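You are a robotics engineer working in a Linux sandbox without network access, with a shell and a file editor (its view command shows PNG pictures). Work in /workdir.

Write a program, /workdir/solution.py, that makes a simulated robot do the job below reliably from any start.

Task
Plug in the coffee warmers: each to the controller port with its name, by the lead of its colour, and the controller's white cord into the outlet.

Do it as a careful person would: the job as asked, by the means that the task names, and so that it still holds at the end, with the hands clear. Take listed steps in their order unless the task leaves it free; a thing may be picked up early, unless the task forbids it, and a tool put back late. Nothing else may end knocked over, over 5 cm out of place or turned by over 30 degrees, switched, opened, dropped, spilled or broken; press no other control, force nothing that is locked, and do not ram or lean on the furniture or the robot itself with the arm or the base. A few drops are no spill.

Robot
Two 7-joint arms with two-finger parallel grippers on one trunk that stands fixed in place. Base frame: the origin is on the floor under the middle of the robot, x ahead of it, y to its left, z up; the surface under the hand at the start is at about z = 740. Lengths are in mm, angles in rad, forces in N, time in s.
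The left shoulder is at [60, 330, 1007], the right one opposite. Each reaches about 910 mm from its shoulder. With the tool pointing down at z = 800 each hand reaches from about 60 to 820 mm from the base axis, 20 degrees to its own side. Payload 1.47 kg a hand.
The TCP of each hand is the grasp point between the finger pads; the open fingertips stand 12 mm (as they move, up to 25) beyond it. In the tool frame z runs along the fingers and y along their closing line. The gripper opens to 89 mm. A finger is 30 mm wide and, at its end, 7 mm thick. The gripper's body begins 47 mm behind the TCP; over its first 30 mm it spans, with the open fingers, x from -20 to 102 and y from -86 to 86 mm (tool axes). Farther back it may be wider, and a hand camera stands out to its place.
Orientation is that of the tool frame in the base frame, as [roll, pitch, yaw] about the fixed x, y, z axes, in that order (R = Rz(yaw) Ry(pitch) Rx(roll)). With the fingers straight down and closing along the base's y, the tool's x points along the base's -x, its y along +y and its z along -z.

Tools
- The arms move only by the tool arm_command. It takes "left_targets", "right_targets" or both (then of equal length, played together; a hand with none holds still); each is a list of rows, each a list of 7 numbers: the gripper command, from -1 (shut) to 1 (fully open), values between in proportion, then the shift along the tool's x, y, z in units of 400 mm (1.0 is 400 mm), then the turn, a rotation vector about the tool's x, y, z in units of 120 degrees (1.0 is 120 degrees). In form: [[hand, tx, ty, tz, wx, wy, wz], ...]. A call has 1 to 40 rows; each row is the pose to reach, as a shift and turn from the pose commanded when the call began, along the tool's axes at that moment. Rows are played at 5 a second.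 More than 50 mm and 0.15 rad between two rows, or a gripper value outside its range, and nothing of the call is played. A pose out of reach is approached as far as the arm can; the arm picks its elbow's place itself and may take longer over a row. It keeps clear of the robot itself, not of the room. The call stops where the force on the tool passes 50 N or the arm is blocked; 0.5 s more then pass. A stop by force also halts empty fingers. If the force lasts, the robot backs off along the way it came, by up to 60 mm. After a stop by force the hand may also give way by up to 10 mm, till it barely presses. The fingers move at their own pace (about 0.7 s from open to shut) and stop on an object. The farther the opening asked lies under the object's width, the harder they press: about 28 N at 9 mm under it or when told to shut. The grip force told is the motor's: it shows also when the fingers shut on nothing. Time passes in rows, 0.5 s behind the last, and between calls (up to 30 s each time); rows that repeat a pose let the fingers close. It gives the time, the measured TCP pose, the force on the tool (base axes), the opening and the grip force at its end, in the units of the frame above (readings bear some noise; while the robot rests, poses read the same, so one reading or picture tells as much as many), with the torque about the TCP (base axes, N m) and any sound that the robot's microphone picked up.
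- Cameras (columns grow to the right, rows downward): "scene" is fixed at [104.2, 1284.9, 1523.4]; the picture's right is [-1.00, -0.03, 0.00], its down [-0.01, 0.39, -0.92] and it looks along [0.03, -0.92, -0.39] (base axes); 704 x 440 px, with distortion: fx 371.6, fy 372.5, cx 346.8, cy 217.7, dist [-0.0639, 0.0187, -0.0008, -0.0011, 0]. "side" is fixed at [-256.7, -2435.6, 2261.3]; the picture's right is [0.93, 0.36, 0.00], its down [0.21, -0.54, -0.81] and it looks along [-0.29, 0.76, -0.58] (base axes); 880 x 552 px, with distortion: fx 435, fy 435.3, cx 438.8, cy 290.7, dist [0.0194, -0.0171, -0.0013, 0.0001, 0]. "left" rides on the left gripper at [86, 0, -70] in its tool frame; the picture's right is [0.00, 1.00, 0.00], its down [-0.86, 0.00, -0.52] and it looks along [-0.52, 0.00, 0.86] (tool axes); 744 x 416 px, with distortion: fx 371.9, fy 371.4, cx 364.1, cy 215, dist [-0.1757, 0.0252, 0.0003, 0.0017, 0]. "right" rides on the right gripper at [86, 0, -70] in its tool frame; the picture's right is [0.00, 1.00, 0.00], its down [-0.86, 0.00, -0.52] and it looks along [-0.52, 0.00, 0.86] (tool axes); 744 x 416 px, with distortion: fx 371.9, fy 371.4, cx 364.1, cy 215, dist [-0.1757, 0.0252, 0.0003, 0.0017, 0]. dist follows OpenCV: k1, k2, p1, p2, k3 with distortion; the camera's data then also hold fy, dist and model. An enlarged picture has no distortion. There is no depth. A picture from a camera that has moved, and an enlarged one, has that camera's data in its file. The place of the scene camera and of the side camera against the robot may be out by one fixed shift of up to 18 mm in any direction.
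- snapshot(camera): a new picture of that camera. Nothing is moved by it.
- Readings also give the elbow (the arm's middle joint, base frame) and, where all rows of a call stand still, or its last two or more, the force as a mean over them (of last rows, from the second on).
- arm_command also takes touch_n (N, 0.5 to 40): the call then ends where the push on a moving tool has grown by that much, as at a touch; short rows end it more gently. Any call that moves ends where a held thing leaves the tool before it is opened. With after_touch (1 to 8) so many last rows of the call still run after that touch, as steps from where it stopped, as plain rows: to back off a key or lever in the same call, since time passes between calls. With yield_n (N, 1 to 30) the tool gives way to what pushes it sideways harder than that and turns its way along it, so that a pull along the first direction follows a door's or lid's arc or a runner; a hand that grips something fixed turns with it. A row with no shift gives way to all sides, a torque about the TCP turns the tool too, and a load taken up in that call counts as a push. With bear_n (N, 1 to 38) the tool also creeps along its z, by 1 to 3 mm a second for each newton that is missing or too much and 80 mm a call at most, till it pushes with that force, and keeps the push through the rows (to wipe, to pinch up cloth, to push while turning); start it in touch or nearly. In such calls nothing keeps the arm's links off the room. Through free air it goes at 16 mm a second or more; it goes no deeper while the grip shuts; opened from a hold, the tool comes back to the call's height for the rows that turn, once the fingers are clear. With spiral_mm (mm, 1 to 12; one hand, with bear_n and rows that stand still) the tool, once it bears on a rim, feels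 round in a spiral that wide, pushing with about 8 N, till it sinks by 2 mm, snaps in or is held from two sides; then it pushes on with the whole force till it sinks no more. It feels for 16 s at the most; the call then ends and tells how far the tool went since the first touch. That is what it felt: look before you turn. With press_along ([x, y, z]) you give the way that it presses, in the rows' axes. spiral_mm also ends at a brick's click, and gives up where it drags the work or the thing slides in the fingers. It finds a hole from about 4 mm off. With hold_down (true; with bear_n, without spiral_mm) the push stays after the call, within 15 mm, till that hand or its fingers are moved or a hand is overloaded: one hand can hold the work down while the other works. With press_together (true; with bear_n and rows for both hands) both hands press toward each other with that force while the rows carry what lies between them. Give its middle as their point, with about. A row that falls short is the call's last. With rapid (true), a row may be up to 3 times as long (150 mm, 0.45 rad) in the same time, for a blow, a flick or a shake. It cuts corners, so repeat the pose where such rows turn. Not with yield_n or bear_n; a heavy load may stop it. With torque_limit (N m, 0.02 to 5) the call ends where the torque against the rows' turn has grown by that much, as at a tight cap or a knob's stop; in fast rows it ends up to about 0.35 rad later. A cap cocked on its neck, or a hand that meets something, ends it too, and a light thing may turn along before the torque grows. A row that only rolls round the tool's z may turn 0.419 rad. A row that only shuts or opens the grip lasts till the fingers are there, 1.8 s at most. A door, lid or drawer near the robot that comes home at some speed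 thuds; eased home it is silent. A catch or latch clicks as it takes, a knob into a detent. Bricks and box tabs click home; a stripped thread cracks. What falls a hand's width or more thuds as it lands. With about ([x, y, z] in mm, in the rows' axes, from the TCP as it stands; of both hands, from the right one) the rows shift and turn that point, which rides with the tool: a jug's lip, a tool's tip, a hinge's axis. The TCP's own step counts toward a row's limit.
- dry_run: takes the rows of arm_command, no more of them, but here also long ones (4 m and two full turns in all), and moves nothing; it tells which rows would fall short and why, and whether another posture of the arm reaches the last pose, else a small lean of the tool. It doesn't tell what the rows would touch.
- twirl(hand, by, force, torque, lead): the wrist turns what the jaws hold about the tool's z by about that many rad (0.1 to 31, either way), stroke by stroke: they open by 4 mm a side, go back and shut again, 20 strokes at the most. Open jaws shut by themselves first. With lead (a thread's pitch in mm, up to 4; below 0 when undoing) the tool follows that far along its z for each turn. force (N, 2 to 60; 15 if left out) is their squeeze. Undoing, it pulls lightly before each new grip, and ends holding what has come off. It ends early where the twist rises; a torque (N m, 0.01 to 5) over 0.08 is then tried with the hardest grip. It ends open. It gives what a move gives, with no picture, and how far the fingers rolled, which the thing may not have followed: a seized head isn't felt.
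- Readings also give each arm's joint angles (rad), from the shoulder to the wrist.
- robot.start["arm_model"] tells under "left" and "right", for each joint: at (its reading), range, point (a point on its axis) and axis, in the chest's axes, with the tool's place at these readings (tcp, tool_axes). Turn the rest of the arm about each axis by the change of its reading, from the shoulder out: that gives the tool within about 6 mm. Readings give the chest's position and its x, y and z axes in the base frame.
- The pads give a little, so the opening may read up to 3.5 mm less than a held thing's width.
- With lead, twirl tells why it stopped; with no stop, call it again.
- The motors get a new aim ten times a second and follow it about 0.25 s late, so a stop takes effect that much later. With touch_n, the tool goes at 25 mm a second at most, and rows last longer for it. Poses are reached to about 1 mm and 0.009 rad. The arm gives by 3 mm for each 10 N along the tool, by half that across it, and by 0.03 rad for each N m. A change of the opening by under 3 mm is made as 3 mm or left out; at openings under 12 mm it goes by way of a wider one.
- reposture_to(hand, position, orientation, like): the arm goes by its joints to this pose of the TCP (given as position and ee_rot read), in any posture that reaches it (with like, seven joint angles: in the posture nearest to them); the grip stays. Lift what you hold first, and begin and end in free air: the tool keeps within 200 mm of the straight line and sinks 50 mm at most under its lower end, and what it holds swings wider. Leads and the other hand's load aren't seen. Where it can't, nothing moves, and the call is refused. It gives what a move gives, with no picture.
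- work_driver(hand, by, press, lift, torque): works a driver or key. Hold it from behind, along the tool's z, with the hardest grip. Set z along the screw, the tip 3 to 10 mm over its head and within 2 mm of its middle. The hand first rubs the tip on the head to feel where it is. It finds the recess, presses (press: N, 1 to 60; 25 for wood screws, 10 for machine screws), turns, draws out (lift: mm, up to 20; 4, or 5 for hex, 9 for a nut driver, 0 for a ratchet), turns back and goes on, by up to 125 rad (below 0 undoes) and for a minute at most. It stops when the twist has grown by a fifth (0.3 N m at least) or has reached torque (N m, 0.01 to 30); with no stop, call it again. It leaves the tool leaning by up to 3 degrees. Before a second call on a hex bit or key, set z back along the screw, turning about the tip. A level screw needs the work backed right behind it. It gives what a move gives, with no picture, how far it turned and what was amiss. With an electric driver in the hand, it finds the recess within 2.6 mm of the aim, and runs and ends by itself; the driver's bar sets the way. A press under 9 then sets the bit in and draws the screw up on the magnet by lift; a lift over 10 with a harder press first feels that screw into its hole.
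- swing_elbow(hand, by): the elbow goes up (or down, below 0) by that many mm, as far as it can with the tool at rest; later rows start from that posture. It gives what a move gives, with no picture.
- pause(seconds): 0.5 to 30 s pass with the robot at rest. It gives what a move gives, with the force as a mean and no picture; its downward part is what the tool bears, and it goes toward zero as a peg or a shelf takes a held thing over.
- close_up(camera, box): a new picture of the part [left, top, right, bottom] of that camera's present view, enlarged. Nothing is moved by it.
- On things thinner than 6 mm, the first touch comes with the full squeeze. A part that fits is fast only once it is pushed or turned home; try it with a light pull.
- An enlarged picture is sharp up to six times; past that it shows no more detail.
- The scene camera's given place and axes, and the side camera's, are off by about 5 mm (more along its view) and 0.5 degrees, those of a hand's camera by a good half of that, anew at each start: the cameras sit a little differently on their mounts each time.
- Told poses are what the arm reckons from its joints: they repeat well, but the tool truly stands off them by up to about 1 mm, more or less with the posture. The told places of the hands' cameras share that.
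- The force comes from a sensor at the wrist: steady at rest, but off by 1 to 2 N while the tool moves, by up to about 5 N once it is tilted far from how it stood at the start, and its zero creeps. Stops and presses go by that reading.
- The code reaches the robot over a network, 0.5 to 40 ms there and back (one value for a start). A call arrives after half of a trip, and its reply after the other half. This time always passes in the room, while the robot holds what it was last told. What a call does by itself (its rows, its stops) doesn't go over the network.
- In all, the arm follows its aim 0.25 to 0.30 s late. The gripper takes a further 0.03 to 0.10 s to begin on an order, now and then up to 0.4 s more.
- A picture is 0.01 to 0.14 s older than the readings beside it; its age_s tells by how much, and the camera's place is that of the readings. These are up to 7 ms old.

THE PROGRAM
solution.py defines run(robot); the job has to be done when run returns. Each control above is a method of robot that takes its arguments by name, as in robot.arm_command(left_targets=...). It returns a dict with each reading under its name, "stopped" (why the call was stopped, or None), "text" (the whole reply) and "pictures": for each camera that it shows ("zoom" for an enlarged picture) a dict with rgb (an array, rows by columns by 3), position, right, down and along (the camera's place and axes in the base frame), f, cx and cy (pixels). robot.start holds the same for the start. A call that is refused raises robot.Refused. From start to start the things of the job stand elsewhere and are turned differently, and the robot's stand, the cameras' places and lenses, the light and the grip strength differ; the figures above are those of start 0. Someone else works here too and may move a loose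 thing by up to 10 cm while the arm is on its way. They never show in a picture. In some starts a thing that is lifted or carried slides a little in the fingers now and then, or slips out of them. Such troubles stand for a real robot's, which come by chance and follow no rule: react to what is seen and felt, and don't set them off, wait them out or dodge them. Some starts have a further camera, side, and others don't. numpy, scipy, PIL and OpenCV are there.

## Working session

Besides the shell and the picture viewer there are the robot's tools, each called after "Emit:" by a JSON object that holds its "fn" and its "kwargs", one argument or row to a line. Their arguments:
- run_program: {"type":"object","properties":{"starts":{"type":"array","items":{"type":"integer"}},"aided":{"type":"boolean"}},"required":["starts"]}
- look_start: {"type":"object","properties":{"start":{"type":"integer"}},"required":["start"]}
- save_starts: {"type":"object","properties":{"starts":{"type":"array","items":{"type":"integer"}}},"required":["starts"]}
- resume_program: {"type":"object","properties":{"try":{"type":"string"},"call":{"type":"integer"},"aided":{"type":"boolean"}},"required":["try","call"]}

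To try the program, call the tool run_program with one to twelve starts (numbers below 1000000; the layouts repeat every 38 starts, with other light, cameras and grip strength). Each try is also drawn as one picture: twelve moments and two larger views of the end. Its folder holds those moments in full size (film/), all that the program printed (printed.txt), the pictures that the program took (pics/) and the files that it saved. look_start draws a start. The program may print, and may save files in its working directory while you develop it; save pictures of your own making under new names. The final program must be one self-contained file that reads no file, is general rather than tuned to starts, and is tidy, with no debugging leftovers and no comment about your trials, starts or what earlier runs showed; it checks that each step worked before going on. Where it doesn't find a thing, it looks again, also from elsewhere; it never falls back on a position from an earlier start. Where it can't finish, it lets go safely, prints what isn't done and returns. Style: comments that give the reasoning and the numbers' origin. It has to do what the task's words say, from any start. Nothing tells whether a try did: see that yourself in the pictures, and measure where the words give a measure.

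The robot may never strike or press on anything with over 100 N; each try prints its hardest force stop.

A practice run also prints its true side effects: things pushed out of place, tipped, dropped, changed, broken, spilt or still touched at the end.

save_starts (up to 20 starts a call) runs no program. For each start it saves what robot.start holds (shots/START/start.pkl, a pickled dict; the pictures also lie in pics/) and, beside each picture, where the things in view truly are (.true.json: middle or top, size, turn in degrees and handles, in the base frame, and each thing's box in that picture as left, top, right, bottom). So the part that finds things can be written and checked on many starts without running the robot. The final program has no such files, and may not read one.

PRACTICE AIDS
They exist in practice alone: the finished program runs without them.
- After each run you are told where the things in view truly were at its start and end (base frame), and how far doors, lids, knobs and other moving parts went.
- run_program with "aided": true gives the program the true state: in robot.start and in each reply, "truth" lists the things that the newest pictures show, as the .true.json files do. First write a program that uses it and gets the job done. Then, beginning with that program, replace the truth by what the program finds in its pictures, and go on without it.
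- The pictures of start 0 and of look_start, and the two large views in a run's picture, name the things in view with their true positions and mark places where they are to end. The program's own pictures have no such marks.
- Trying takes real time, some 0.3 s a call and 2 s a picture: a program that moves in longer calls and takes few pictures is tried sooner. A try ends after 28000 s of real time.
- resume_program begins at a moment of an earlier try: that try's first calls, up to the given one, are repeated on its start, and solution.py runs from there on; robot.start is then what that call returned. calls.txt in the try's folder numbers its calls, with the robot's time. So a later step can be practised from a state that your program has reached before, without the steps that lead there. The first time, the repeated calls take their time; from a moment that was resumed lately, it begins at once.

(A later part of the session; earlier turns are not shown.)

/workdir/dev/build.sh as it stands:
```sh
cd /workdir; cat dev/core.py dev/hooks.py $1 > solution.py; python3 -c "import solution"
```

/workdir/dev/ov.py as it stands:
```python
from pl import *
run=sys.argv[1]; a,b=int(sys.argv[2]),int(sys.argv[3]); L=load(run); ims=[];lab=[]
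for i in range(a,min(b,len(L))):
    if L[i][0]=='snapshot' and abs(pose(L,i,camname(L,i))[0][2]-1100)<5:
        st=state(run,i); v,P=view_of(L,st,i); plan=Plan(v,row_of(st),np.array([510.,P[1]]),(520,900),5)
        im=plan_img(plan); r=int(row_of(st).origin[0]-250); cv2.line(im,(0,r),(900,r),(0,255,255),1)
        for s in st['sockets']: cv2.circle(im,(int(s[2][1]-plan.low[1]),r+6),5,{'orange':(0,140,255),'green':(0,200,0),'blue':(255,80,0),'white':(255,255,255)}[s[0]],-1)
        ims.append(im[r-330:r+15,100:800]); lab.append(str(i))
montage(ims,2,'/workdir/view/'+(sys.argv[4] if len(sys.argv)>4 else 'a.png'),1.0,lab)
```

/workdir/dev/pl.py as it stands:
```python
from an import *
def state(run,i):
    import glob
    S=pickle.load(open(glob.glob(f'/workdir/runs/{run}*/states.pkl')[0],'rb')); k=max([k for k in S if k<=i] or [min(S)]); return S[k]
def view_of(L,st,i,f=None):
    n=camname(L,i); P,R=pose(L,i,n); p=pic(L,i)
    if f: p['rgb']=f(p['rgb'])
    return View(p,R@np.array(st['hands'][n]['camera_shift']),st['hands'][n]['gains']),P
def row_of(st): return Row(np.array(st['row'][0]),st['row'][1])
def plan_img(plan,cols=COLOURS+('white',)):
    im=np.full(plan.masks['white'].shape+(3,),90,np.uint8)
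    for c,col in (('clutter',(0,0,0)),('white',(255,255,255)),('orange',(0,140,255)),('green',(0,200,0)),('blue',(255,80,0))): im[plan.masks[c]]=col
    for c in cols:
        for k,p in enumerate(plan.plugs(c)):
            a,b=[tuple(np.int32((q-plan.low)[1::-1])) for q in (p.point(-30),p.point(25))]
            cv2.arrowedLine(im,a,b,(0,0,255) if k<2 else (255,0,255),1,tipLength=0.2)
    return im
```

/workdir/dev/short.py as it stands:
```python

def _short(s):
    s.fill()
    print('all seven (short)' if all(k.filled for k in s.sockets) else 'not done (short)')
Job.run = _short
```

Emit:
{"fn": "resume_program", "kwargs": {
  "try": "025_start42",
  "call": 345
}}

```text
start 42: the program ran to its end; ended at 709 s after 123 calls; force stops 0; side effects: none; picture: runs/026_start42/film.png
truly, at the start (base frame, mm): green lead middle [503.0, 92.0, 743.0]; green plug middle [559.0, 401.0, 746.0], turned -12.0 degrees; green plug middle [449.0, -217.0, 746.0], turned 174.0 degrees; orange lead middle [636.0, 274.0, 743.0]; orange plug middle [613.0, 586.0, 746.0], turned -1.0 degrees; orange plug middle [661.0, -37.0, 746.0], turned -13.0 degrees; blue lead middle [617.0, 125.0, 744.0]; blue plug middle [607.0, 435.0, 747.0], turned -2.0 degrees; blue plug middle [631.0, -186.0, 746.0], turned 180.0 degrees; white mains cord middle [621.0, -271.0, 746.0]; white mains plug middle [588.0, -344.0, 754.0], turned -91.0 degrees
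truly, at the end (base frame, mm): green lead middle [587.0, 177.0, 756.0]; green plug middle [685.0, 425.0, 780.0], turned 11.0 degrees; green plug middle [684.0, -42.0, 779.0], turned -165.0 degrees; orange lead middle [573.0, 31.0, 753.0]; orange plug middle [685.0, 265.0, 780.0], turned 12.0 degrees; orange plug middle [685.0, -178.0, 780.0], turned 103.0 degrees; blue lead middle [570.0, 29.0, 753.0]; blue plug middle [685.0, 105.0, 780.0], turned 127.0 degrees; blue plug middle [684.0, -110.0, 779.0], turned -157.0 degrees; white mains cord middle [621.0, -271.0, 746.0]; white mains plug middle [588.0, -344.0, 754.0], turned -91.0 degrees; red knob middle [535.0, -535.0, 754.0], turned -90.0 degrees; catch pan middle [648.0, -475.0, 751.0], turned -90.0 degrees
    [comb 362] green [35. -0.] open 19.0
all seven (short)
[cpu] 5 pics 18
```

View /workdir/view/b.png

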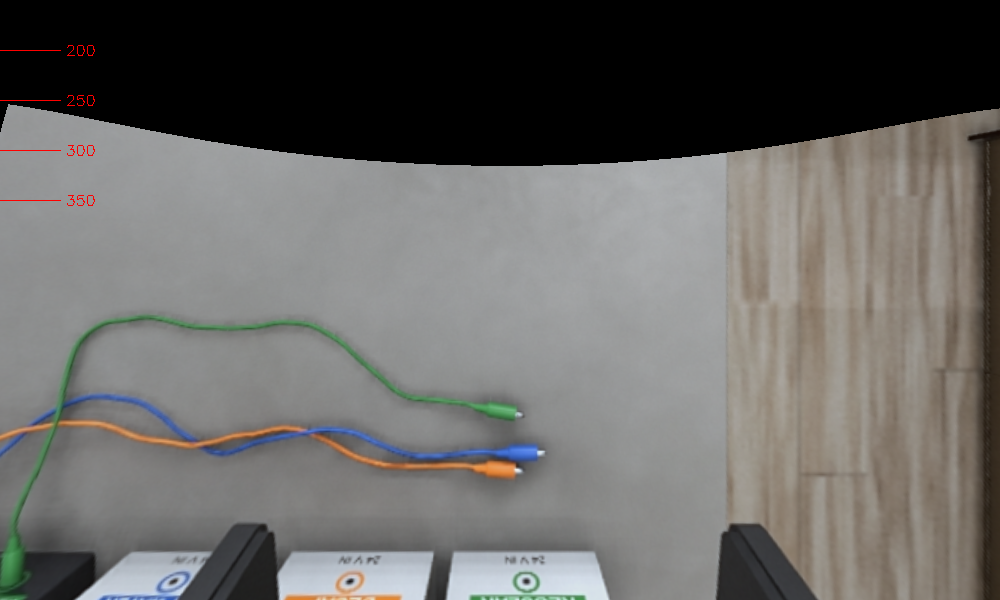

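```bash
cd /workdir && grep -vE "^\s+\[lying|push|behind" runs/026_start42/trace.txt | cut -c1-130; dev/py dev/resume.py 025_start42 478 dev/short.py
```

```text
[call 345]
      rank orange gap 241 y 150 yaw 48 [0, 1, 0, 0, 2, 25]
      rank green gap 259 y 148 yaw 80 [0, 1, 0, 0, 0, 35]
      rank blue gap 232 y 121 yaw 49 [0, 1, 0, 1, 0, 0]
the warmer's REGULAR port: green plug at [447. 171.], heading 79
    [touch 362] -0.1 angles [77.6  0.  -0. ]
    [comb 362] green [35. -0.] open 19.0
    held at [-21.5   0.1  17.9] pitch -1.1
    standoff the warmer's REGULAR port 0.3
[call 391]
      rank orange gap 181 y 375 yaw 104 [0, 1, 0, 1, 0, 0]
      rank blue gap 213 y 342 yaw 118 [0, 1, 0, 1, 0, 0]
the warmer's HOT WATER port: blue plug at [476. 362.], heading 121
    [touch 405] -0.0 angles [120.5   0.   -0. ]
    held at [-23.5  -0.1  18.3] pitch 0.7
    standoff the warmer's HOT WATER port 0.2
[call 430]
      rank orange gap 162 y 349 yaw 110 [0, 1, 0, 1, 0, 0]
the warmer's DECAF port: orange plug at [529. 371.], heading 112
    [touch 444] -0.0 angles [111.1   0.   -0. ]
    held at [-24.6   0.   18.6] pitch 0.4
    standoff the warmer's DECAF port -0.1
all seven (short)
[cpu] 5 pics 18
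025_start42 478
```

Emit:
{"fn": "resume_program", "kwargs": {
  "try": "025_start42",
  "call": 478
}}

```text
start 42: the program ran to its end; ended at 1072 s after 202 calls; force stops 0; side effects: none; picture: runs/027_start42/film.png
truly, at the start (base frame, mm): green lead middle [503.0, 92.0, 743.0]; green plug middle [559.0, 401.0, 746.0], turned -12.0 degrees; green plug middle [449.0, -217.0, 746.0], turned 174.0 degrees; orange lead middle [636.0, 274.0, 743.0]; orange plug middle [613.0, 586.0, 746.0], turned -1.0 degrees; orange plug middle [661.0, -37.0, 746.0], turned -13.0 degrees; blue lead middle [617.0, 125.0, 744.0]; blue plug middle [607.0, 435.0, 747.0], turned -2.0 degrees; blue plug middle [631.0, -186.0, 746.0], turned 180.0 degrees; white mains cord middle [621.0, -271.0, 746.0]; white mains plug middle [588.0, -344.0, 754.0], turned -91.0 degrees
truly, at the end (base frame, mm): green lead middle [577.0, 181.0, 756.0]; green plug middle [684.0, 425.0, 780.0], turned -85.0 degrees; green plug middle [684.0, -42.0, 779.0], turned -166.0 degrees; orange lead middle [564.0, 46.0, 755.0]; orange plug middle [685.0, -178.0, 780.0], turned 102.0 degrees; blue lead middle [543.0, -44.0, 754.0]; blue plug middle [685.0, 105.0, 780.0], turned -29.0 degrees; blue plug middle [684.0, -110.0, 779.0], turned -155.0 degrees; white mains cord middle [621.0, -271.0, 746.0]; white mains plug middle [588.0, -344.0, 754.0], turned -91.0 degrees; red knob middle [535.0, -535.0, 754.0], turned -90.0 degrees; catch pan middle [648.0, -475.0, 751.0], turned -90.0 degrees
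    [comb 494] blue [49. -4.] open 0
setback: the fingers shut to 5.1 mm on the blue plug
    [comb 516] orange [30. -0.] open 19.0
setback: the orange plug did not go in and was laid down
    [comb 546] green [30. -0.] open 19.0
setback: the green plug did not go in and was laid down
    [comb 614] orange [20. -0.] open 19.0
all seven (short)
[cpu] 12 pics 32
```

```bash
cd /workdir && grep -vE "^\s+\[lying|push|behind" runs/027_start42/trace.txt | cut -c1-130; dev/py dev/resume.py 025_start42 203 dev/short.py
```

```text
[call 478]
      rank orange gap 334 y 157 yaw 62 [0, 1, 0, 0, 2, 30]
      rank green gap 350 y 151 yaw 87 [0, 1, 0, 0, 3, 45]
      rank blue gap 328 y 133 yaw 72 [0, 1, 0, 0, 0, 50]
the warmer's HOT WATER port: blue plug at [380. 159.], heading 72
    [touch 494] -0.7 angles [71.8  0.  -0. ]
    [comb 494] blue [49. -4.] open 0
setback: the fingers shut to 5.1 mm on the blue plug
[call 502]
      rank orange gap 371 y 129 yaw 70 [0, 1, 0, 0, 3, 25]
      rank green gap 387 y 121 yaw 92 [0, 1, 0, 0, 3, 49]
      rank blue gap 345 y 97 yaw 60 [0, 1, 0, 1, 0, 0]
the warmer's DECAF port: orange plug at [337. 151.], heading 70
    [touch 516] -0.0 angles [70.1  0.  -0. ]
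    [comb 516] orange [30. -0.] open 19.0
    held at [-15.8  -0.1  18.9] pitch 0.1
    [lay_down 526] 
setback: the orange plug did not go in and was laid down
[call 530]
      rank orange gap 142 y 275 yaw 20 [0, 1, 0, 1, 0, 0]
      rank green gap 274 y 223 yaw 170 [0, 1, 0, 0, 2, 25]
      rank blue gap 291 y 256 yaw 134 [0, 1, 0, 1, 0, 0]
the warmer's REGULAR port: green plug at [404. 227.], heading 172
    [touch 546] -0.0 angles [175.   0.  -0.]
    [comb 546] green [30. -0.] open 19.0
    held at [-17.2   0.   19.3] pitch -5.7
    [lay_down 557] 
setback: the green plug did not go in and was laid down
[call 561]
      rank orange gap 179 y 344 yaw 74 [0, 1, 1, 0, 0, 0]
      rank green gap 135 y 438 yaw 30 [0, 1, 0, 1, 0, 0]
      rank blue gap 286 y 302 yaw 131 [0, 1, 0, 1, 0, 0]
the warmer's HOT WATER port: blue plug at [400. 319.], heading 132
    [touch 576] -0.1 angles [131.7   0.   -0. ]
    held at [-22.4   0.1  18.6] pitch -0.0
    standoff the warmer's HOT WATER port 0.6
[call 599]
      rank orange gap 177 y 323 yaw 77 [0, 1, 0, 0, 0, 25]
      rank green gap 131 y 427 yaw 50 [0, 1, 0, 1, 0, 0]
the warmer's DECAF port: orange plug at [528. 346.], heading 78
    [touch 614] -0.1 angles [78.4  0.  -0. ]
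    [comb 614] orange [20. -0.] open 19.0
    held at [-22.7  -0.2  18.6] pitch -0.7
    standoff the warmer's DECAF port 0.6
[call 640]
      rank green gap 131 y 427 yaw 47 [0, 1, 0, 1, 0, 0]
the warmer's REGULAR port: green plug at [582. 442.], heading 47
    [touch 655] -0.1 angles [47.3  0.  -0. ]
    held at [-23.   -0.2  18.3] pitch 0.1
    standoff the warmer's REGULAR port -0.1
all seven (short)
[cpu] 12 pics 32
025_start42 203
```

Emit:
{"fn": "resume_program", "kwargs": {
  "try": "025_start42",
  "call": 203
}}

```text
start 42: the program ran to its end; ended at 441 s after 115 calls; force stops 0; side effects: none; picture: runs/028_start42/film.png
truly, at the start (base frame, mm): green lead middle [503.0, 92.0, 743.0]; green plug middle [559.0, 401.0, 746.0], turned -12.0 degrees; green plug middle [449.0, -217.0, 746.0], turned 174.0 degrees; orange lead middle [636.0, 274.0, 743.0]; orange plug middle [613.0, 586.0, 746.0], turned -1.0 degrees; orange plug middle [661.0, -37.0, 746.0], turned -13.0 degrees; blue lead middle [617.0, 125.0, 744.0]; blue plug middle [607.0, 435.0, 747.0], turned -2.0 degrees; blue plug middle [631.0, -186.0, 746.0], turned 180.0 degrees; white mains cord middle [621.0, -271.0, 746.0]; white mains plug middle [588.0, -344.0, 754.0], turned -91.0 degrees
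truly, at the end (base frame, mm): green lead middle [567.0, 186.0, 755.0]; green plug middle [685.0, 425.0, 780.0], turned 79.0 degrees; green plug middle [684.0, -42.0, 779.0], turned -172.0 degrees; orange lead middle [562.0, 43.0, 756.0]; orange plug middle [685.0, -177.0, 780.0], turned 104.0 degrees; blue lead middle [559.0, 52.0, 754.0]; blue plug middle [685.0, 105.0, 780.0], turned -16.0 degrees; blue plug middle [685.0, -110.0, 780.0], turned -156.0 degrees; white mains cord middle [621.0, -271.0, 746.0]; white mains plug middle [588.0, -344.0, 754.0], turned -91.0 degrees; red knob middle [535.0, -535.0, 754.0], turned -90.0 degrees; catch pan middle [648.0, -475.0, 751.0], turned -90.0 degrees
    [comb 220] blue [25.  0.] open 19.0
all seven (short)
[cpu] 7 pics 19
```

```bash
cd /workdir && grep -vE "^\s+\[lying|push|behind" runs/028_start42/trace.txt | cut -c1-130
```

```text
[call 203]
      rank orange gap 84 y 391 yaw 86 [0, 1, 0, 0, 0, 49]
      rank green gap 143 y 393 yaw 80 [0, 1, 0, 1, 3, 0]
      rank blue gap 100 y 414 yaw 90 [0, 1, 0, 0, 0, 25]
the warmer's HOT WATER port: blue plug at [600. 438.], heading 92
    [touch 220] -0.0 angles [90.7  0.  -0. ]
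    [comb 220] blue [25.  0.] open 19.0
    held at [-22.9   0.1  18.3] pitch 0.3
    standoff the warmer's HOT WATER port 0.2
[call 248]
      rank orange gap 81 y 364 yaw 81 [0, 1, 0, 1, 0, 0]
      rank green gap 143 y 393 yaw 73 [0, 1, 0, 1, 2, 0]
the warmer's DECAF port: orange plug at [621. 388.], heading 83
    [touch 261] -0.1 angles [83.2  0.  -0. ]
    held at [-23.2   0.2  18.6] pitch 0.4
    standoff the warmer's DECAF port 0.2
[call 283]
      rank green gap 143 y 393 yaw 74 [0, 1, 0, 1, 0, 0]
the warmer's REGULAR port: green plug at [563. 415.], heading 75
    [touch 296] 0.1 angles [74.9  0.  -0. ]
    held at [-22.8  -0.1  18.1] pitch 0.3
    standoff the warmer's REGULAR port 0.0
all seven (short)
[cpu] 7 pics 19
```

```bash
cd /workdir && sh dev/build.sh && cp dev/core.py dev/core_029.py
```

```text
(no output)
```

Emit:
{"fn": "run_program", "kwargs": {
  "starts": [88,94,93,92,90,80,82,86,81,85,89,91]
}}

```text
start 88: the program ran to its end; ended at 618 s after 476 calls; force stops 0; side effects: none; picture: runs/029_start88/film.png
truly, at the start (base frame, mm): green lead middle [571.0, 25.0, 743.0]; green plug middle [575.0, 336.0, 746.0], turned 180.0 degrees; green plug middle [564.0, -287.0, 746.0], turned -173.0 degrees; orange lead middle [543.0, 104.0, 743.0]; orange plug middle [557.0, 418.0, 746.0], turned -12.0 degrees; orange plug middle [534.0, -210.0, 746.0], turned 179.0 degrees; blue lead middle [656.0, 63.0, 743.0]; blue plug middle [676.0, 374.0, 746.0], turned -11.0 degrees; blue plug middle [638.0, -248.0, 746.0], turned 180.0 degrees; white mains cord middle [626.0, -383.0, 746.0]; white mains plug middle [608.0, -464.0, 754.0], turned -90.0 degrees
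truly, at the end (base frame, mm): green lead middle [540.0, -58.0, 750.0]; green plug middle [641.0, 171.0, 746.0], turned 126.0 degrees; green plug middle [685.0, -142.0, 780.0], turned -130.0 degrees; orange lead middle [556.0, -57.0, 755.0]; orange plug middle [683.0, 165.0, 779.0], turned -17.0 degrees; orange plug middle [685.0, -277.0, 780.0], turned -139.0 degrees; blue lead middle [556.0, -57.0, 753.0]; blue plug middle [685.0, 5.0, 780.0], turned -85.0 degrees; blue plug middle [685.0, -210.0, 780.0], turned 97.0 degrees; white mains cord middle [649.0, -364.0, 769.0]; white mains plug middle [687.0, -425.0, 809.0], turned -90.0 degrees
setback: the green plug cannot be got at
setback: the green plug cannot be got at
setback: the green plug cannot be got at
setback: the green plug cannot be got at
setback: the green plug cannot be got at
setback: the green plug cannot be got at
setback: the green plug cannot be got at
setback: the green plug cannot be got at
setback: the green plug cannot be got at
setback: the green plug cannot be got at
not done: the warmer's REGULAR port
[cpu] 36 pics 126

start 94: the program ran to its end; ended at 542 s after 386 calls; force stops 0; side effects: none; picture: runs/029_start94/film.png
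truly, at the start (base frame, mm): green lead middle [614.0, 239.0, 743.0]; green plug middle [666.0, 549.0, 746.0], turned 170.0 degrees; green plug middle [587.0, -75.0, 746.0], turned 156.0 degrees; orange lead middle [537.0, 305.0, 743.0]; orange plug middle [578.0, 618.0, 746.0], turned -23.0 degrees; orange plug middle [497.0, -8.0, 746.0], turned 175.0 degrees; blue lead middle [637.0, 239.0, 743.0]; blue plug middle [632.0, 549.0, 746.0], turned 179.0 degrees; blue plug middle [635.0, -73.0, 746.0], turned -178.0 degrees; white mains cord middle [630.0, -167.0, 746.0]; white mains plug middle [625.0, -233.0, 754.0], turned -90.0 degrees
truly, at the end (base frame, mm): green lead middle [572.0, 283.0, 755.0]; green plug middle [684.0, 525.0, 780.0], turned 76.0 degrees; green plug middle [684.0, 58.0, 779.0], turned -97.0 degrees; orange lead middle [563.0, 151.0, 757.0]; orange plug middle [684.0, 365.0, 780.0], turned 170.0 degrees; orange plug middle [685.0, -77.0, 780.0], turned 176.0 degrees; blue lead middle [564.0, 148.0, 755.0]; blue plug middle [685.0, 205.0, 780.0], turned -41.0 degrees; blue plug middle [685.0, -10.0, 780.0], turned -160.0 degrees; white mains cord middle [649.0, -167.0, 769.0]; white mains plug middle [688.0, -225.0, 809.0], turned -90.0 degrees; red knob middle [535.0, -435.0, 754.0], turned -90.0 degrees; black chute middle [555.0, -515.0, 759.0], turned -90.0 degrees; catch pan middle [648.0, -375.0, 751.0], turned -90.0 degrees; wheel housing middle [655.0, -515.0, 760.0], turned -90.0 degrees
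    [hook 167] green 
    [comb 191] blue [50. -0.] open 0
    [hook 223] green 
all seven plugs are in
[cpu] 24 pics 71

start 93: the program ran to its end; ended at 547 s after 397 calls; force stops 0; side effects: none; picture: runs/029_start93/film.png
truly, at the start (base frame, mm): green lead middle [630.0, 241.0, 743.0]; green plug middle [640.0, 555.0, 746.0], turned 92.0 degrees; green plug middle [665.0, -72.0, 746.0], turned 126.0 degrees; orange lead middle [471.0, 111.0, 743.0]; orange plug middle [431.0, 424.0, 746.0], turned -8.0 degrees; orange plug middle [513.0, -202.0, 746.0], turned -170.0 degrees; blue lead middle [640.0, 126.0, 743.0]; blue plug middle [653.0, 437.0, 746.0], turned -11.0 degrees; blue plug middle [629.0, -186.0, 746.0], turned -179.0 degrees; white mains cord middle [631.0, -254.0, 746.0]; white mains plug middle [627.0, -313.0, 754.0], turned -91.0 degrees
truly, at the end (base frame, mm): green lead middle [571.0, 192.0, 755.0]; green plug middle [685.0, 425.0, 780.0], turned -16.0 degrees; green plug middle [685.0, -42.0, 780.0], turned 93.0 degrees; orange lead middle [561.0, 46.0, 754.0]; orange plug middle [685.0, 265.0, 780.0], turned -172.0 degrees; orange plug middle [685.0, -178.0, 780.0], turned -156.0 degrees; blue lead middle [558.0, 22.0, 755.0]; blue plug middle [685.0, 105.0, 780.0], turned -66.0 degrees; blue plug middle [685.0, -110.0, 780.0], turned -178.0 degrees; white mains cord middle [649.0, -268.0, 769.0]; white mains plug middle [687.0, -325.0, 809.0], turned -90.0 degrees; red knob middle [535.0, -535.0, 754.0], turned -90.0 degrees; catch pan middle [647.0, -475.0, 751.0], turned -90.0 degrees
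    [hook 48] green 
    [comb 73] green [-25.  -0.] open 19.0
    [hook 190] blue 
    [comb 215] blue [-25.  -0.] open 19.0
all seven plugs are in
[cpu] 25 pics 71

start 92: the program ran to its end; ended at 605 s after 424 calls; force stops 0; side effects: none; picture: runs/029_start92/film.png
truly, at the start (base frame, mm): green lead middle [625.0, 23.0, 745.0]; green plug middle [597.0, 336.0, 746.0], turned 138.0 degrees; green plug middle [664.0, -288.0, 746.0], turned -151.0 degrees; orange lead middle [518.0, 124.0, 743.0]; orange plug middle [519.0, 439.0, 746.0], turned -16.0 degrees; orange plug middle [517.0, -192.0, 746.0], turned -178.0 degrees; blue lead middle [663.0, 109.0, 743.0]; blue plug middle [666.0, 421.0, 746.0], turned -8.0 degrees; blue plug middle [661.0, -202.0, 746.0], turned -165.0 degrees; white mains cord middle [621.0, -249.0, 746.0]; white mains plug middle [588.0, -295.0, 754.0], turned -83.0 degrees
truly, at the end (base frame, mm): green lead middle [573.0, 189.0, 756.0]; green plug middle [684.0, 425.0, 780.0], turned -30.0 degrees; green plug middle [685.0, -42.0, 780.0], turned -173.0 degrees; orange lead middle [557.0, 47.0, 756.0]; orange plug middle [685.0, 265.0, 780.0], turned -55.0 degrees; orange plug middle [685.0, -178.0, 780.0], turned 156.0 degrees; blue lead middle [560.0, 63.0, 753.0]; blue plug middle [685.0, 105.0, 780.0], turned 82.0 degrees; blue plug middle [685.0, -110.0, 780.0], turned -112.0 degrees; white mains cord middle [650.0, -261.0, 770.0]; white mains plug middle [687.0, -325.0, 809.0], turned -90.0 degrees; red knob middle [535.0, -535.0, 754.0], turned -90.0 degrees; catch pan middle [648.0, -475.0, 751.0], turned -90.0 degrees
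    [hook 48] blue 
    [hook 62] blue 
    [draw_out 81] blue 
    [hook 222] blue 
all seven plugs are in
[cpu] 27 pics 78

start 90: the program ran to its end; ended at 573 s after 417 calls; force stops 0; side effects: none; picture: runs/029_start90/film.png
truly, at the start (base frame, mm): green lead middle [619.0, 132.0, 743.0]; green plug middle [617.0, 446.0, 746.0], turned -2.0 degrees; green plug middle [622.0, -182.0, 746.0], turned -175.0 degrees; orange lead middle [509.0, 154.0, 743.0]; orange plug middle [545.0, 467.0, 746.0], turned -20.0 degrees; orange plug middle [473.0, -160.0, 746.0], turned 175.0 degrees; blue lead middle [529.0, -20.0, 743.0]; blue plug middle [566.0, 289.0, 746.0], turned -14.0 degrees; blue plug middle [493.0, -330.0, 747.0], turned -96.0 degrees; white mains cord middle [580.0, -314.0, 746.0]; white mains plug middle [575.0, -391.0, 754.0], turned -96.0 degrees
truly, at the end (base frame, mm): green lead middle [522.0, 141.0, 753.0]; green plug middle [634.0, 375.0, 780.0], turned 85.0 degrees; green plug middle [635.0, -92.0, 779.0], turned 157.0 degrees; orange lead middle [511.0, -5.0, 756.0]; orange plug middle [635.0, 215.0, 780.0], turned -68.0 degrees; orange plug middle [635.0, -228.0, 780.0], turned -175.0 degrees; blue lead middle [483.0, -64.0, 753.0]; blue plug middle [635.0, 55.0, 780.0], turned 3.0 degrees; blue plug middle [634.0, -160.0, 779.0], turned -175.0 degrees; white mains cord middle [598.0, -316.0, 769.0]; white mains plug middle [638.0, -375.0, 809.0], turned -90.0 degrees; red knob middle [485.0, -585.0, 754.0], turned -90.0 degrees; catch pan middle [598.0, -525.0, 751.0], turned -90.0 degrees
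    [hook 48] green 
    [hook 64] green 
    [hook 209] green 
all seven plugs are in
[cpu] 25 pics 73

start 80: the program ran to its end; ended at 511 s after 379 calls; force stops 0; side effects: none; picture: runs/029_start80/film.png
truly, at the start (base frame, mm): green lead middle [503.0, 92.0, 743.0]; green plug middle [559.0, 401.0, 746.0], turned -12.0 degrees; green plug middle [449.0, -217.0, 746.0], turned 174.0 degrees; orange lead middle [636.0, 274.0, 743.0]; orange plug middle [613.0, 586.0, 746.0], turned -1.0 degrees; orange plug middle [661.0, -37.0, 746.0], turned -13.0 degrees; blue lead middle [617.0, 125.0, 744.0]; blue plug middle [607.0, 435.0, 747.0], turned -2.0 degrees; blue plug middle [631.0, -186.0, 746.0], turned 180.0 degrees; white mains cord middle [621.0, -271.0, 746.0]; white mains plug middle [588.0, -344.0, 754.0], turned -91.0 degrees
truly, at the end (base frame, mm): green lead middle [570.0, 190.0, 757.0]; green plug middle [685.0, 425.0, 780.0], turned -116.0 degrees; green plug middle [685.0, -42.0, 780.0], turned -134.0 degrees; orange lead middle [562.0, 42.0, 755.0]; orange plug middle [685.0, 265.0, 780.0], turned -46.0 degrees; orange plug middle [684.0, -177.0, 779.0], turned 157.0 degrees; blue lead middle [553.0, 50.0, 753.0]; blue plug middle [685.0, 105.0, 780.0], turned -14.0 degrees; blue plug middle [685.0, -110.0, 780.0], turned -161.0 degrees; white mains cord middle [649.0, -262.0, 769.0]; white mains plug middle [687.0, -325.0, 809.0], turned -90.0 degrees; red knob middle [535.0, -535.0, 754.0], turned -90.0 degrees; catch pan middle [648.0, -475.0, 751.0], turned -90.0 degrees
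    [hook 48] orange 
    [comb 196] blue [40. -0.] open 19.0
all seven plugs are in
[cpu] 24 pics 69

start 82: the program ran to its end; ended at 536 s after 394 calls; force stops 0; side effects: none; picture: runs/029_start82/film.png
truly, at the start (base frame, mm): green lead middle [462.0, 86.0, 743.0]; green plug middle [521.0, 394.0, 746.0], turned -13.0 degrees; green plug middle [403.0, -222.0, 746.0], turned 174.0 degrees; orange lead middle [552.0, 254.0, 744.0]; orange plug middle [517.0, 570.0, 746.0], turned 53.0 degrees; orange plug middle [597.0, -56.0, 746.0], turned 85.0 degrees; blue lead middle [573.0, 154.0, 743.0]; blue plug middle [563.0, 466.0, 746.0], turned 122.0 degrees; blue plug middle [594.0, -156.0, 746.0], turned 168.0 degrees; white mains cord middle [580.0, -246.0, 746.0]; white mains plug middle [575.0, -291.0, 754.0], turned -85.0 degrees; catch pan middle [598.0, -475.0, 751.0], turned -90.0 degrees
truly, at the end (base frame, mm): green lead middle [518.0, 189.0, 754.0]; green plug middle [634.0, 425.0, 780.0], turned 85.0 degrees; green plug middle [635.0, -42.0, 780.0], turned -149.0 degrees; orange lead middle [518.0, 51.0, 754.0]; orange plug middle [634.0, 264.0, 780.0], turned 125.0 degrees; orange plug middle [635.0, -178.0, 780.0], turned -161.0 degrees; blue lead middle [501.0, 39.0, 753.0]; blue plug middle [635.0, 105.0, 780.0], turned -131.0 degrees; blue plug middle [635.0, -110.0, 780.0], turned -177.0 degrees; white mains cord middle [599.0, -267.0, 770.0]; white mains plug middle [637.0, -325.0, 809.0], turned -90.0 degrees; red knob middle [485.0, -535.0, 754.0], turned -90.0 degrees; catch pan middle [598.0, -475.0, 751.0], turned -90.0 degrees; black chute middle [505.0, -615.0, 759.0], turned -90.0 degrees
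    [hook 48] orange 
    [comb 74] orange [50. 12.] open 0
    [comb 157] blue [49. -0.] open 0
    [comb 204] orange [50.  4.] open 0
    [comb 287] green [50. 12.] open 0
all seven plugs are in
[cpu] 24 pics 69

start 86: the program ran to its end; ended at 493 s after 362 calls; force stops 0; side effects: none; picture: runs/029_start86/film.png
truly, at the start (base frame, mm): green lead middle [572.0, 173.0, 744.0]; green plug middle [580.0, 482.0, 746.0], turned -5.0 degrees; green plug middle [572.0, -135.0, 748.0], turned -178.0 degrees; orange lead middle [427.0, 64.0, 743.0]; orange plug middle [478.0, 376.0, 746.0], turned -25.0 degrees; orange plug middle [377.0, -248.0, 746.0], turned 173.0 degrees; blue lead middle [591.0, 37.0, 743.0]; blue plug middle [614.0, 343.0, 746.0], turned -29.0 degrees; blue plug middle [572.0, -271.0, 747.0], turned -91.0 degrees; white mains cord middle [633.0, -265.0, 746.0]; white mains plug middle [636.0, -335.0, 754.0], turned -96.0 degrees
truly, at the end (base frame, mm): green lead middle [571.0, 179.0, 757.0]; green plug middle [685.0, 425.0, 780.0], turned -97.0 degrees; green plug middle [685.0, -42.0, 780.0], turned -139.0 degrees; orange lead middle [560.0, 52.0, 755.0]; orange plug middle [685.0, 265.0, 780.0], turned -7.0 degrees; orange plug middle [685.0, -178.0, 780.0], turned -135.0 degrees; blue lead middle [556.0, 44.0, 753.0]; blue plug middle [685.0, 105.0, 780.0], turned 67.0 degrees; blue plug middle [684.0, -110.0, 779.0], turned 180.0 degrees; white mains cord middle [648.0, -270.0, 769.0]; white mains plug middle [687.0, -325.0, 809.0], turned -90.0 degrees; red knob middle [535.0, -535.0, 754.0], turned -90.0 degrees; catch pan middle [647.0, -475.0, 751.0], turned -90.0 degrees
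    [comb 56] green [50.  0.] open 0
    [comb 136] blue [15. -0.] open 19.0
all seven plugs are in
[cpu] 23 pics 67

start 81: the program ran to its end; ended at 478 s after 364 calls; force stops 0; side effects: none; picture: runs/029_start81/film.png
truly, at the start (base frame, mm): green lead middle [417.0, 64.0, 743.0]; green plug middle [403.0, 371.0, 746.0], turned -2.0 degrees; green plug middle [421.0, -244.0, 746.0], turned -164.0 degrees; orange lead middle [415.0, 144.0, 743.0]; orange plug middle [477.0, 454.0, 746.0], turned -7.0 degrees; orange plug middle [342.0, -162.0, 746.0], turned 170.0 degrees; blue lead middle [530.0, 134.0, 743.0]; blue plug middle [549.0, 445.0, 746.0], turned -11.0 degrees; blue plug middle [513.0, -178.0, 746.0], turned 180.0 degrees; white mains cord middle [569.0, -259.0, 746.0]; white mains plug middle [529.0, -329.0, 754.0], turned -96.0 degrees
truly, at the end (base frame, mm): green lead middle [521.0, 187.0, 756.0]; green plug middle [634.0, 425.0, 780.0], turned 1.0 degrees; green plug middle [635.0, -42.0, 780.0], turned -164.0 degrees; orange lead middle [514.0, 55.0, 756.0]; orange plug middle [635.0, 265.0, 780.0], turned -57.0 degrees; orange plug middle [635.0, -178.0, 780.0], turned -122.0 degrees; blue lead middle [500.0, 47.0, 753.0]; blue plug middle [635.0, 105.0, 780.0], turned 4.0 degrees; blue plug middle [635.0, -110.0, 780.0], turned -141.0 degrees; white mains cord middle [600.0, -261.0, 770.0]; white mains plug middle [638.0, -325.0, 809.0], turned -90.0 degrees; red knob middle [485.0, -535.0, 754.0], turned -90.0 degrees; catch pan middle [598.0, -475.0, 751.0], turned -90.0 degrees; black chute middle [505.0, -615.0, 759.0], turned -90.0 degrees
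all seven plugs are in
[cpu] 22 pics 67

start 85: the program ran to its end; ended at 488 s after 363 calls; force stops 0; side effects: none; picture: runs/029_start85/film.png
truly, at the start (base frame, mm): green lead middle [397.0, -73.0, 743.0]; green plug middle [435.0, 238.0, 746.0], turned -9.0 degrees; green plug middle [359.0, -385.0, 746.0], turned 177.0 degrees; orange lead middle [466.0, 74.0, 743.0]; orange plug middle [434.0, 389.0, 746.0], turned 135.0 degrees; orange plug middle [475.0, -241.0, 746.0], turned 161.0 degrees; blue lead middle [528.0, 26.0, 743.0]; blue plug middle [539.0, 337.0, 746.0], turned -10.0 degrees; blue plug middle [519.0, -286.0, 746.0], turned 169.0 degrees; white mains cord middle [581.0, -346.0, 746.0]; white mains plug middle [578.0, -387.0, 754.0], turned -84.0 degrees
truly, at the end (base frame, mm): green lead middle [522.0, 89.0, 755.0]; green plug middle [635.0, 325.0, 780.0], turned -8.0 degrees; green plug middle [635.0, -142.0, 780.0], turned -127.0 degrees; orange lead middle [508.0, -58.0, 755.0]; orange plug middle [635.0, 165.0, 780.0], turned -2.0 degrees; orange plug middle [635.0, -277.0, 780.0], turned -140.0 degrees; blue lead middle [515.0, -50.0, 754.0]; blue plug middle [635.0, 5.0, 780.0], turned -13.0 degrees; blue plug middle [635.0, -210.0, 780.0], turned -139.0 degrees; white mains cord middle [599.0, -369.0, 771.0]; white mains plug middle [638.0, -425.0, 809.0], turned -90.0 degrees; red knob middle [485.0, -635.0, 754.0], turned -90.0 degrees
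    [comb 175] green [-20.  -0.] open 19.0
all seven plugs are in
[cpu] 22 pics 66

start 89: the program ran to its end; ended at 476 s after 355 calls; force stops 0; side effects: none; picture: runs/029_start89/film.png
truly, at the start (base frame, mm): green lead middle [516.0, 94.0, 743.0]; green plug middle [517.0, 408.0, 746.0], turned -2.0 degrees; green plug middle [517.0, -219.0, 746.0], turned -175.0 degrees; orange lead middle [405.0, 35.0, 743.0]; orange plug middle [403.0, 351.0, 746.0], turned -15.0 degrees; orange plug middle [408.0, -280.0, 746.0], turned -177.0 degrees; blue lead middle [588.0, 106.0, 743.0]; blue plug middle [599.0, 417.0, 746.0], turned -10.0 degrees; blue plug middle [578.0, -206.0, 746.0], turned -179.0 degrees; white mains cord middle [568.0, -316.0, 746.0]; white mains plug middle [523.0, -384.0, 754.0], turned -91.0 degrees; red knob middle [485.0, -585.0, 754.0], turned -90.0 degrees; catch pan middle [598.0, -525.0, 751.0], turned -90.0 degrees
truly, at the end (base frame, mm): green lead middle [522.0, 130.0, 755.0]; green plug middle [635.0, 375.0, 780.0], turned -1.0 degrees; green plug middle [635.0, -92.0, 779.0], turned -166.0 degrees; orange lead middle [507.0, -3.0, 756.0]; orange plug middle [635.0, 215.0, 780.0], turned -58.0 degrees; orange plug middle [635.0, -228.0, 780.0], turned -122.0 degrees; blue lead middle [509.0, 11.0, 755.0]; blue plug middle [635.0, 55.0, 780.0], turned 87.0 degrees; blue plug middle [635.0, -160.0, 780.0], turned -125.0 degrees; white mains cord middle [600.0, -309.0, 770.0]; white mains plug middle [637.0, -375.0, 809.0], turned -90.0 degrees; red knob middle [485.0, -585.0, 754.0], turned -90.0 degrees; catch pan middle [598.0, -525.0, 751.0], turned -90.0 degrees
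all seven plugs are in
[cpu] 22 pics 67

start 91: the program ran to its end; ended at 510 s after 375 calls; force stops 0; side effects: none; picture: runs/029_start91/film.png
truly, at the start (base frame, mm): green lead middle [642.0, 271.0, 743.0]; green plug middle [579.0, 578.0, 746.0], turned 20.0 degrees; green plug middle [667.0, -42.0, 746.0], turned 173.0 degrees; orange lead middle [511.0, 208.0, 743.0]; orange plug middle [527.0, 523.0, 746.0], turned -18.0 degrees; orange plug middle [496.0, -108.0, 746.0], turned 179.0 degrees; blue lead middle [633.0, 257.0, 743.0]; blue plug middle [644.0, 568.0, 746.0], turned 170.0 degrees; blue plug middle [598.0, -54.0, 746.0], turned 161.0 degrees; white mains cord middle [619.0, -160.0, 746.0]; white mains plug middle [580.0, -230.0, 754.0], turned -96.0 degrees
truly, at the end (base frame, mm): green lead middle [572.0, 289.0, 755.0]; green plug middle [684.0, 525.0, 780.0], turned -40.0 degrees; green plug middle [685.0, 58.0, 780.0], turned -142.0 degrees; orange lead middle [559.0, 144.0, 755.0]; orange plug middle [684.0, 365.0, 780.0], turned -138.0 degrees; orange plug middle [685.0, -77.0, 780.0], turned -109.0 degrees; blue lead middle [568.0, 156.0, 754.0]; blue plug middle [685.0, 205.0, 780.0], turned 83.0 degrees; blue plug middle [685.0, -10.0, 780.0], turned -130.0 degrees; white mains cord middle [650.0, -161.0, 770.0]; white mains plug middle [688.0, -225.0, 809.0], turned -90.0 degrees; red knob middle [535.0, -435.0, 754.0], turned -90.0 degrees; black chute middle [555.0, -515.0, 759.0], turned -90.0 degrees; catch pan middle [648.0, -375.0, 751.0], turned -90.0 degrees; wheel housing middle [655.0, -515.0, 760.0], turned -90.0 degrees
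    [hook 48] green 
all seven plugs are in
[cpu] 23 pics 69
```

```bash
cd /workdir && awk '/call 1[5-9][0-9]\]/{f=1} f' runs/029_start88/trace.txt | grep -vE "^\s+\[lying|behind" | cut -c1-170 | head -70; dev/py dev/ov.py 029_start88 150 335 a88.png
```

```text
[call 154]
      rank orange gap 142 y 291 yaw 87 [0, 1, 0, 0, 0, 10]
      rank green gap 134 y 250 yaw 88 [0, 1, 0, 0, 3, 50]
      rank blue gap 25 y 342 yaw 80 [0, 0, 1, 1, 0, 0]
the warmer's HOT WATER port: blue plug at [678. 367.], heading 82
    [touch 167] -2.5 angles [ 90.1   0.  -40. ]
    [hook 161] blue 
[call 170]
      rank orange gap 142 y 292 yaw 87 [0, 1, 0, 0, 0, 10]
      rank green gap 133 y 252 yaw 86 [0, 1, 0, 0, 3, 50]
      rank blue gap 74 y 341 yaw 81 [0, 1, 0, 1, 0, 0]
the warmer's DECAF port: orange plug at [559. 317.], heading 88
    [touch 184] 0.2 angles [87.7  0.  -0. ]
    [comb 184] orange [10.  0.] open 19.0
    held at [-22.5   0.5  20. ] pitch -3.4
    push 2.8/-0 2.9/5 3.6/6 4.3/9 4.9/13 5.2/15 5.7/19 6.3/20 10.6/16 10.7/17 13.4/16 13.3/4 13.2/3 13.3/1
    standoff the warmer's DECAF port 1.7
[call 213]
      rank green gap 64 y 162 yaw 26 [0, 1, 0, 1, 1, 10]
      rank blue gap 74 y 341 yaw 80 [0, 1, 0, 1, 0, 0]
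the warmer's HOT WATER port: blue plug at [629. 365.], heading 83
    [touch 229] 0.1 angles [81.5  0.  -0. ]
    held at [-23.4   0.2  19. ] pitch 0.6
    push 4.2/-0 4.3/5 5.2/7 6.0/9 6.7/11 9.7/10*(0.3,-0.4) 10.7/11 11.0/17 11.0/21 10.7/1
    standoff the warmer's HOT WATER port 0.2
[call 252]
      rank green gap 64 y 164 yaw 34 [0, 1, 0, 1, 0, 0]
the warmer's REGULAR port: green plug at [655. 179.], heading 37
setback: the green plug cannot be got at
[call 261]
      rank green gap 64 y 164 yaw 34 [0, 1, 0, 1, 0, 0]
the warmer's REGULAR port: green plug at [655. 179.], heading 37
setback: the green plug cannot be got at
[call 270]
      rank green gap 64 y 164 yaw 34 [0, 1, 0, 1, 0, 0]
the warmer's REGULAR port: green plug at [655. 179.], heading 37
setback: the green plug cannot be got at
[call 279]
      rank green gap 64 y 164 yaw 34 [0, 1, 0, 1, 0, 0]
the warmer's REGULAR port: green plug at [655. 179.], heading 37
setback: the green plug cannot be got at
[call 288]
      rank green gap 64 y 164 yaw 34 [0, 1, 0, 1, 0, 0]
the warmer's REGULAR port: green plug at [655. 178.], heading 37
setback: the green plug cannot be got at
[call 297]
      rank green gap 64 y 164 yaw 35 [1, 1, 0, 1, 0, 0]
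the warmer's REGULAR port: green plug at [655. 178.], heading 37
setback: the green plug cannot be got at
[call 306]
      rank green gap 64 y 163 yaw 34 [1, 1, 0, 1, 0, 0]
the warmer's REGULAR port: green plug at [655. 178.], heading 37
setback: the green plug cannot be got at
[call 315]
      rank green gap 64 y 164 yaw 34 [1, 1, 0, 1, 0, 0]
the warmer's REGULAR port: green plug at [655. 179.], heading 37
setback: the green plug cannot be got at
[call 324]
      rank green gap 64 y 164 yaw 34 [1, 1, 0, 1, 0, 0]
the warmer's REGULAR port: green plug at [656. 179.], heading 38
setback: the green plug cannot be got at
[call 333]
      rank green gap 64 y 164 yaw 35 [1, 1, 0, 1, 0, 0]
the warmer's REGULAR port: green plug at [655. 179.], heading 37
setback: the green plug cannot be got at
[call 342]
      rank green gap 64 y 164 yaw 34 [2, 1, 0, 1, 0, 0]
the warmer's REGULAR port: green plug at [655. 179.], heading 37
setback: the green plug cannot be got at
[call 351]
```

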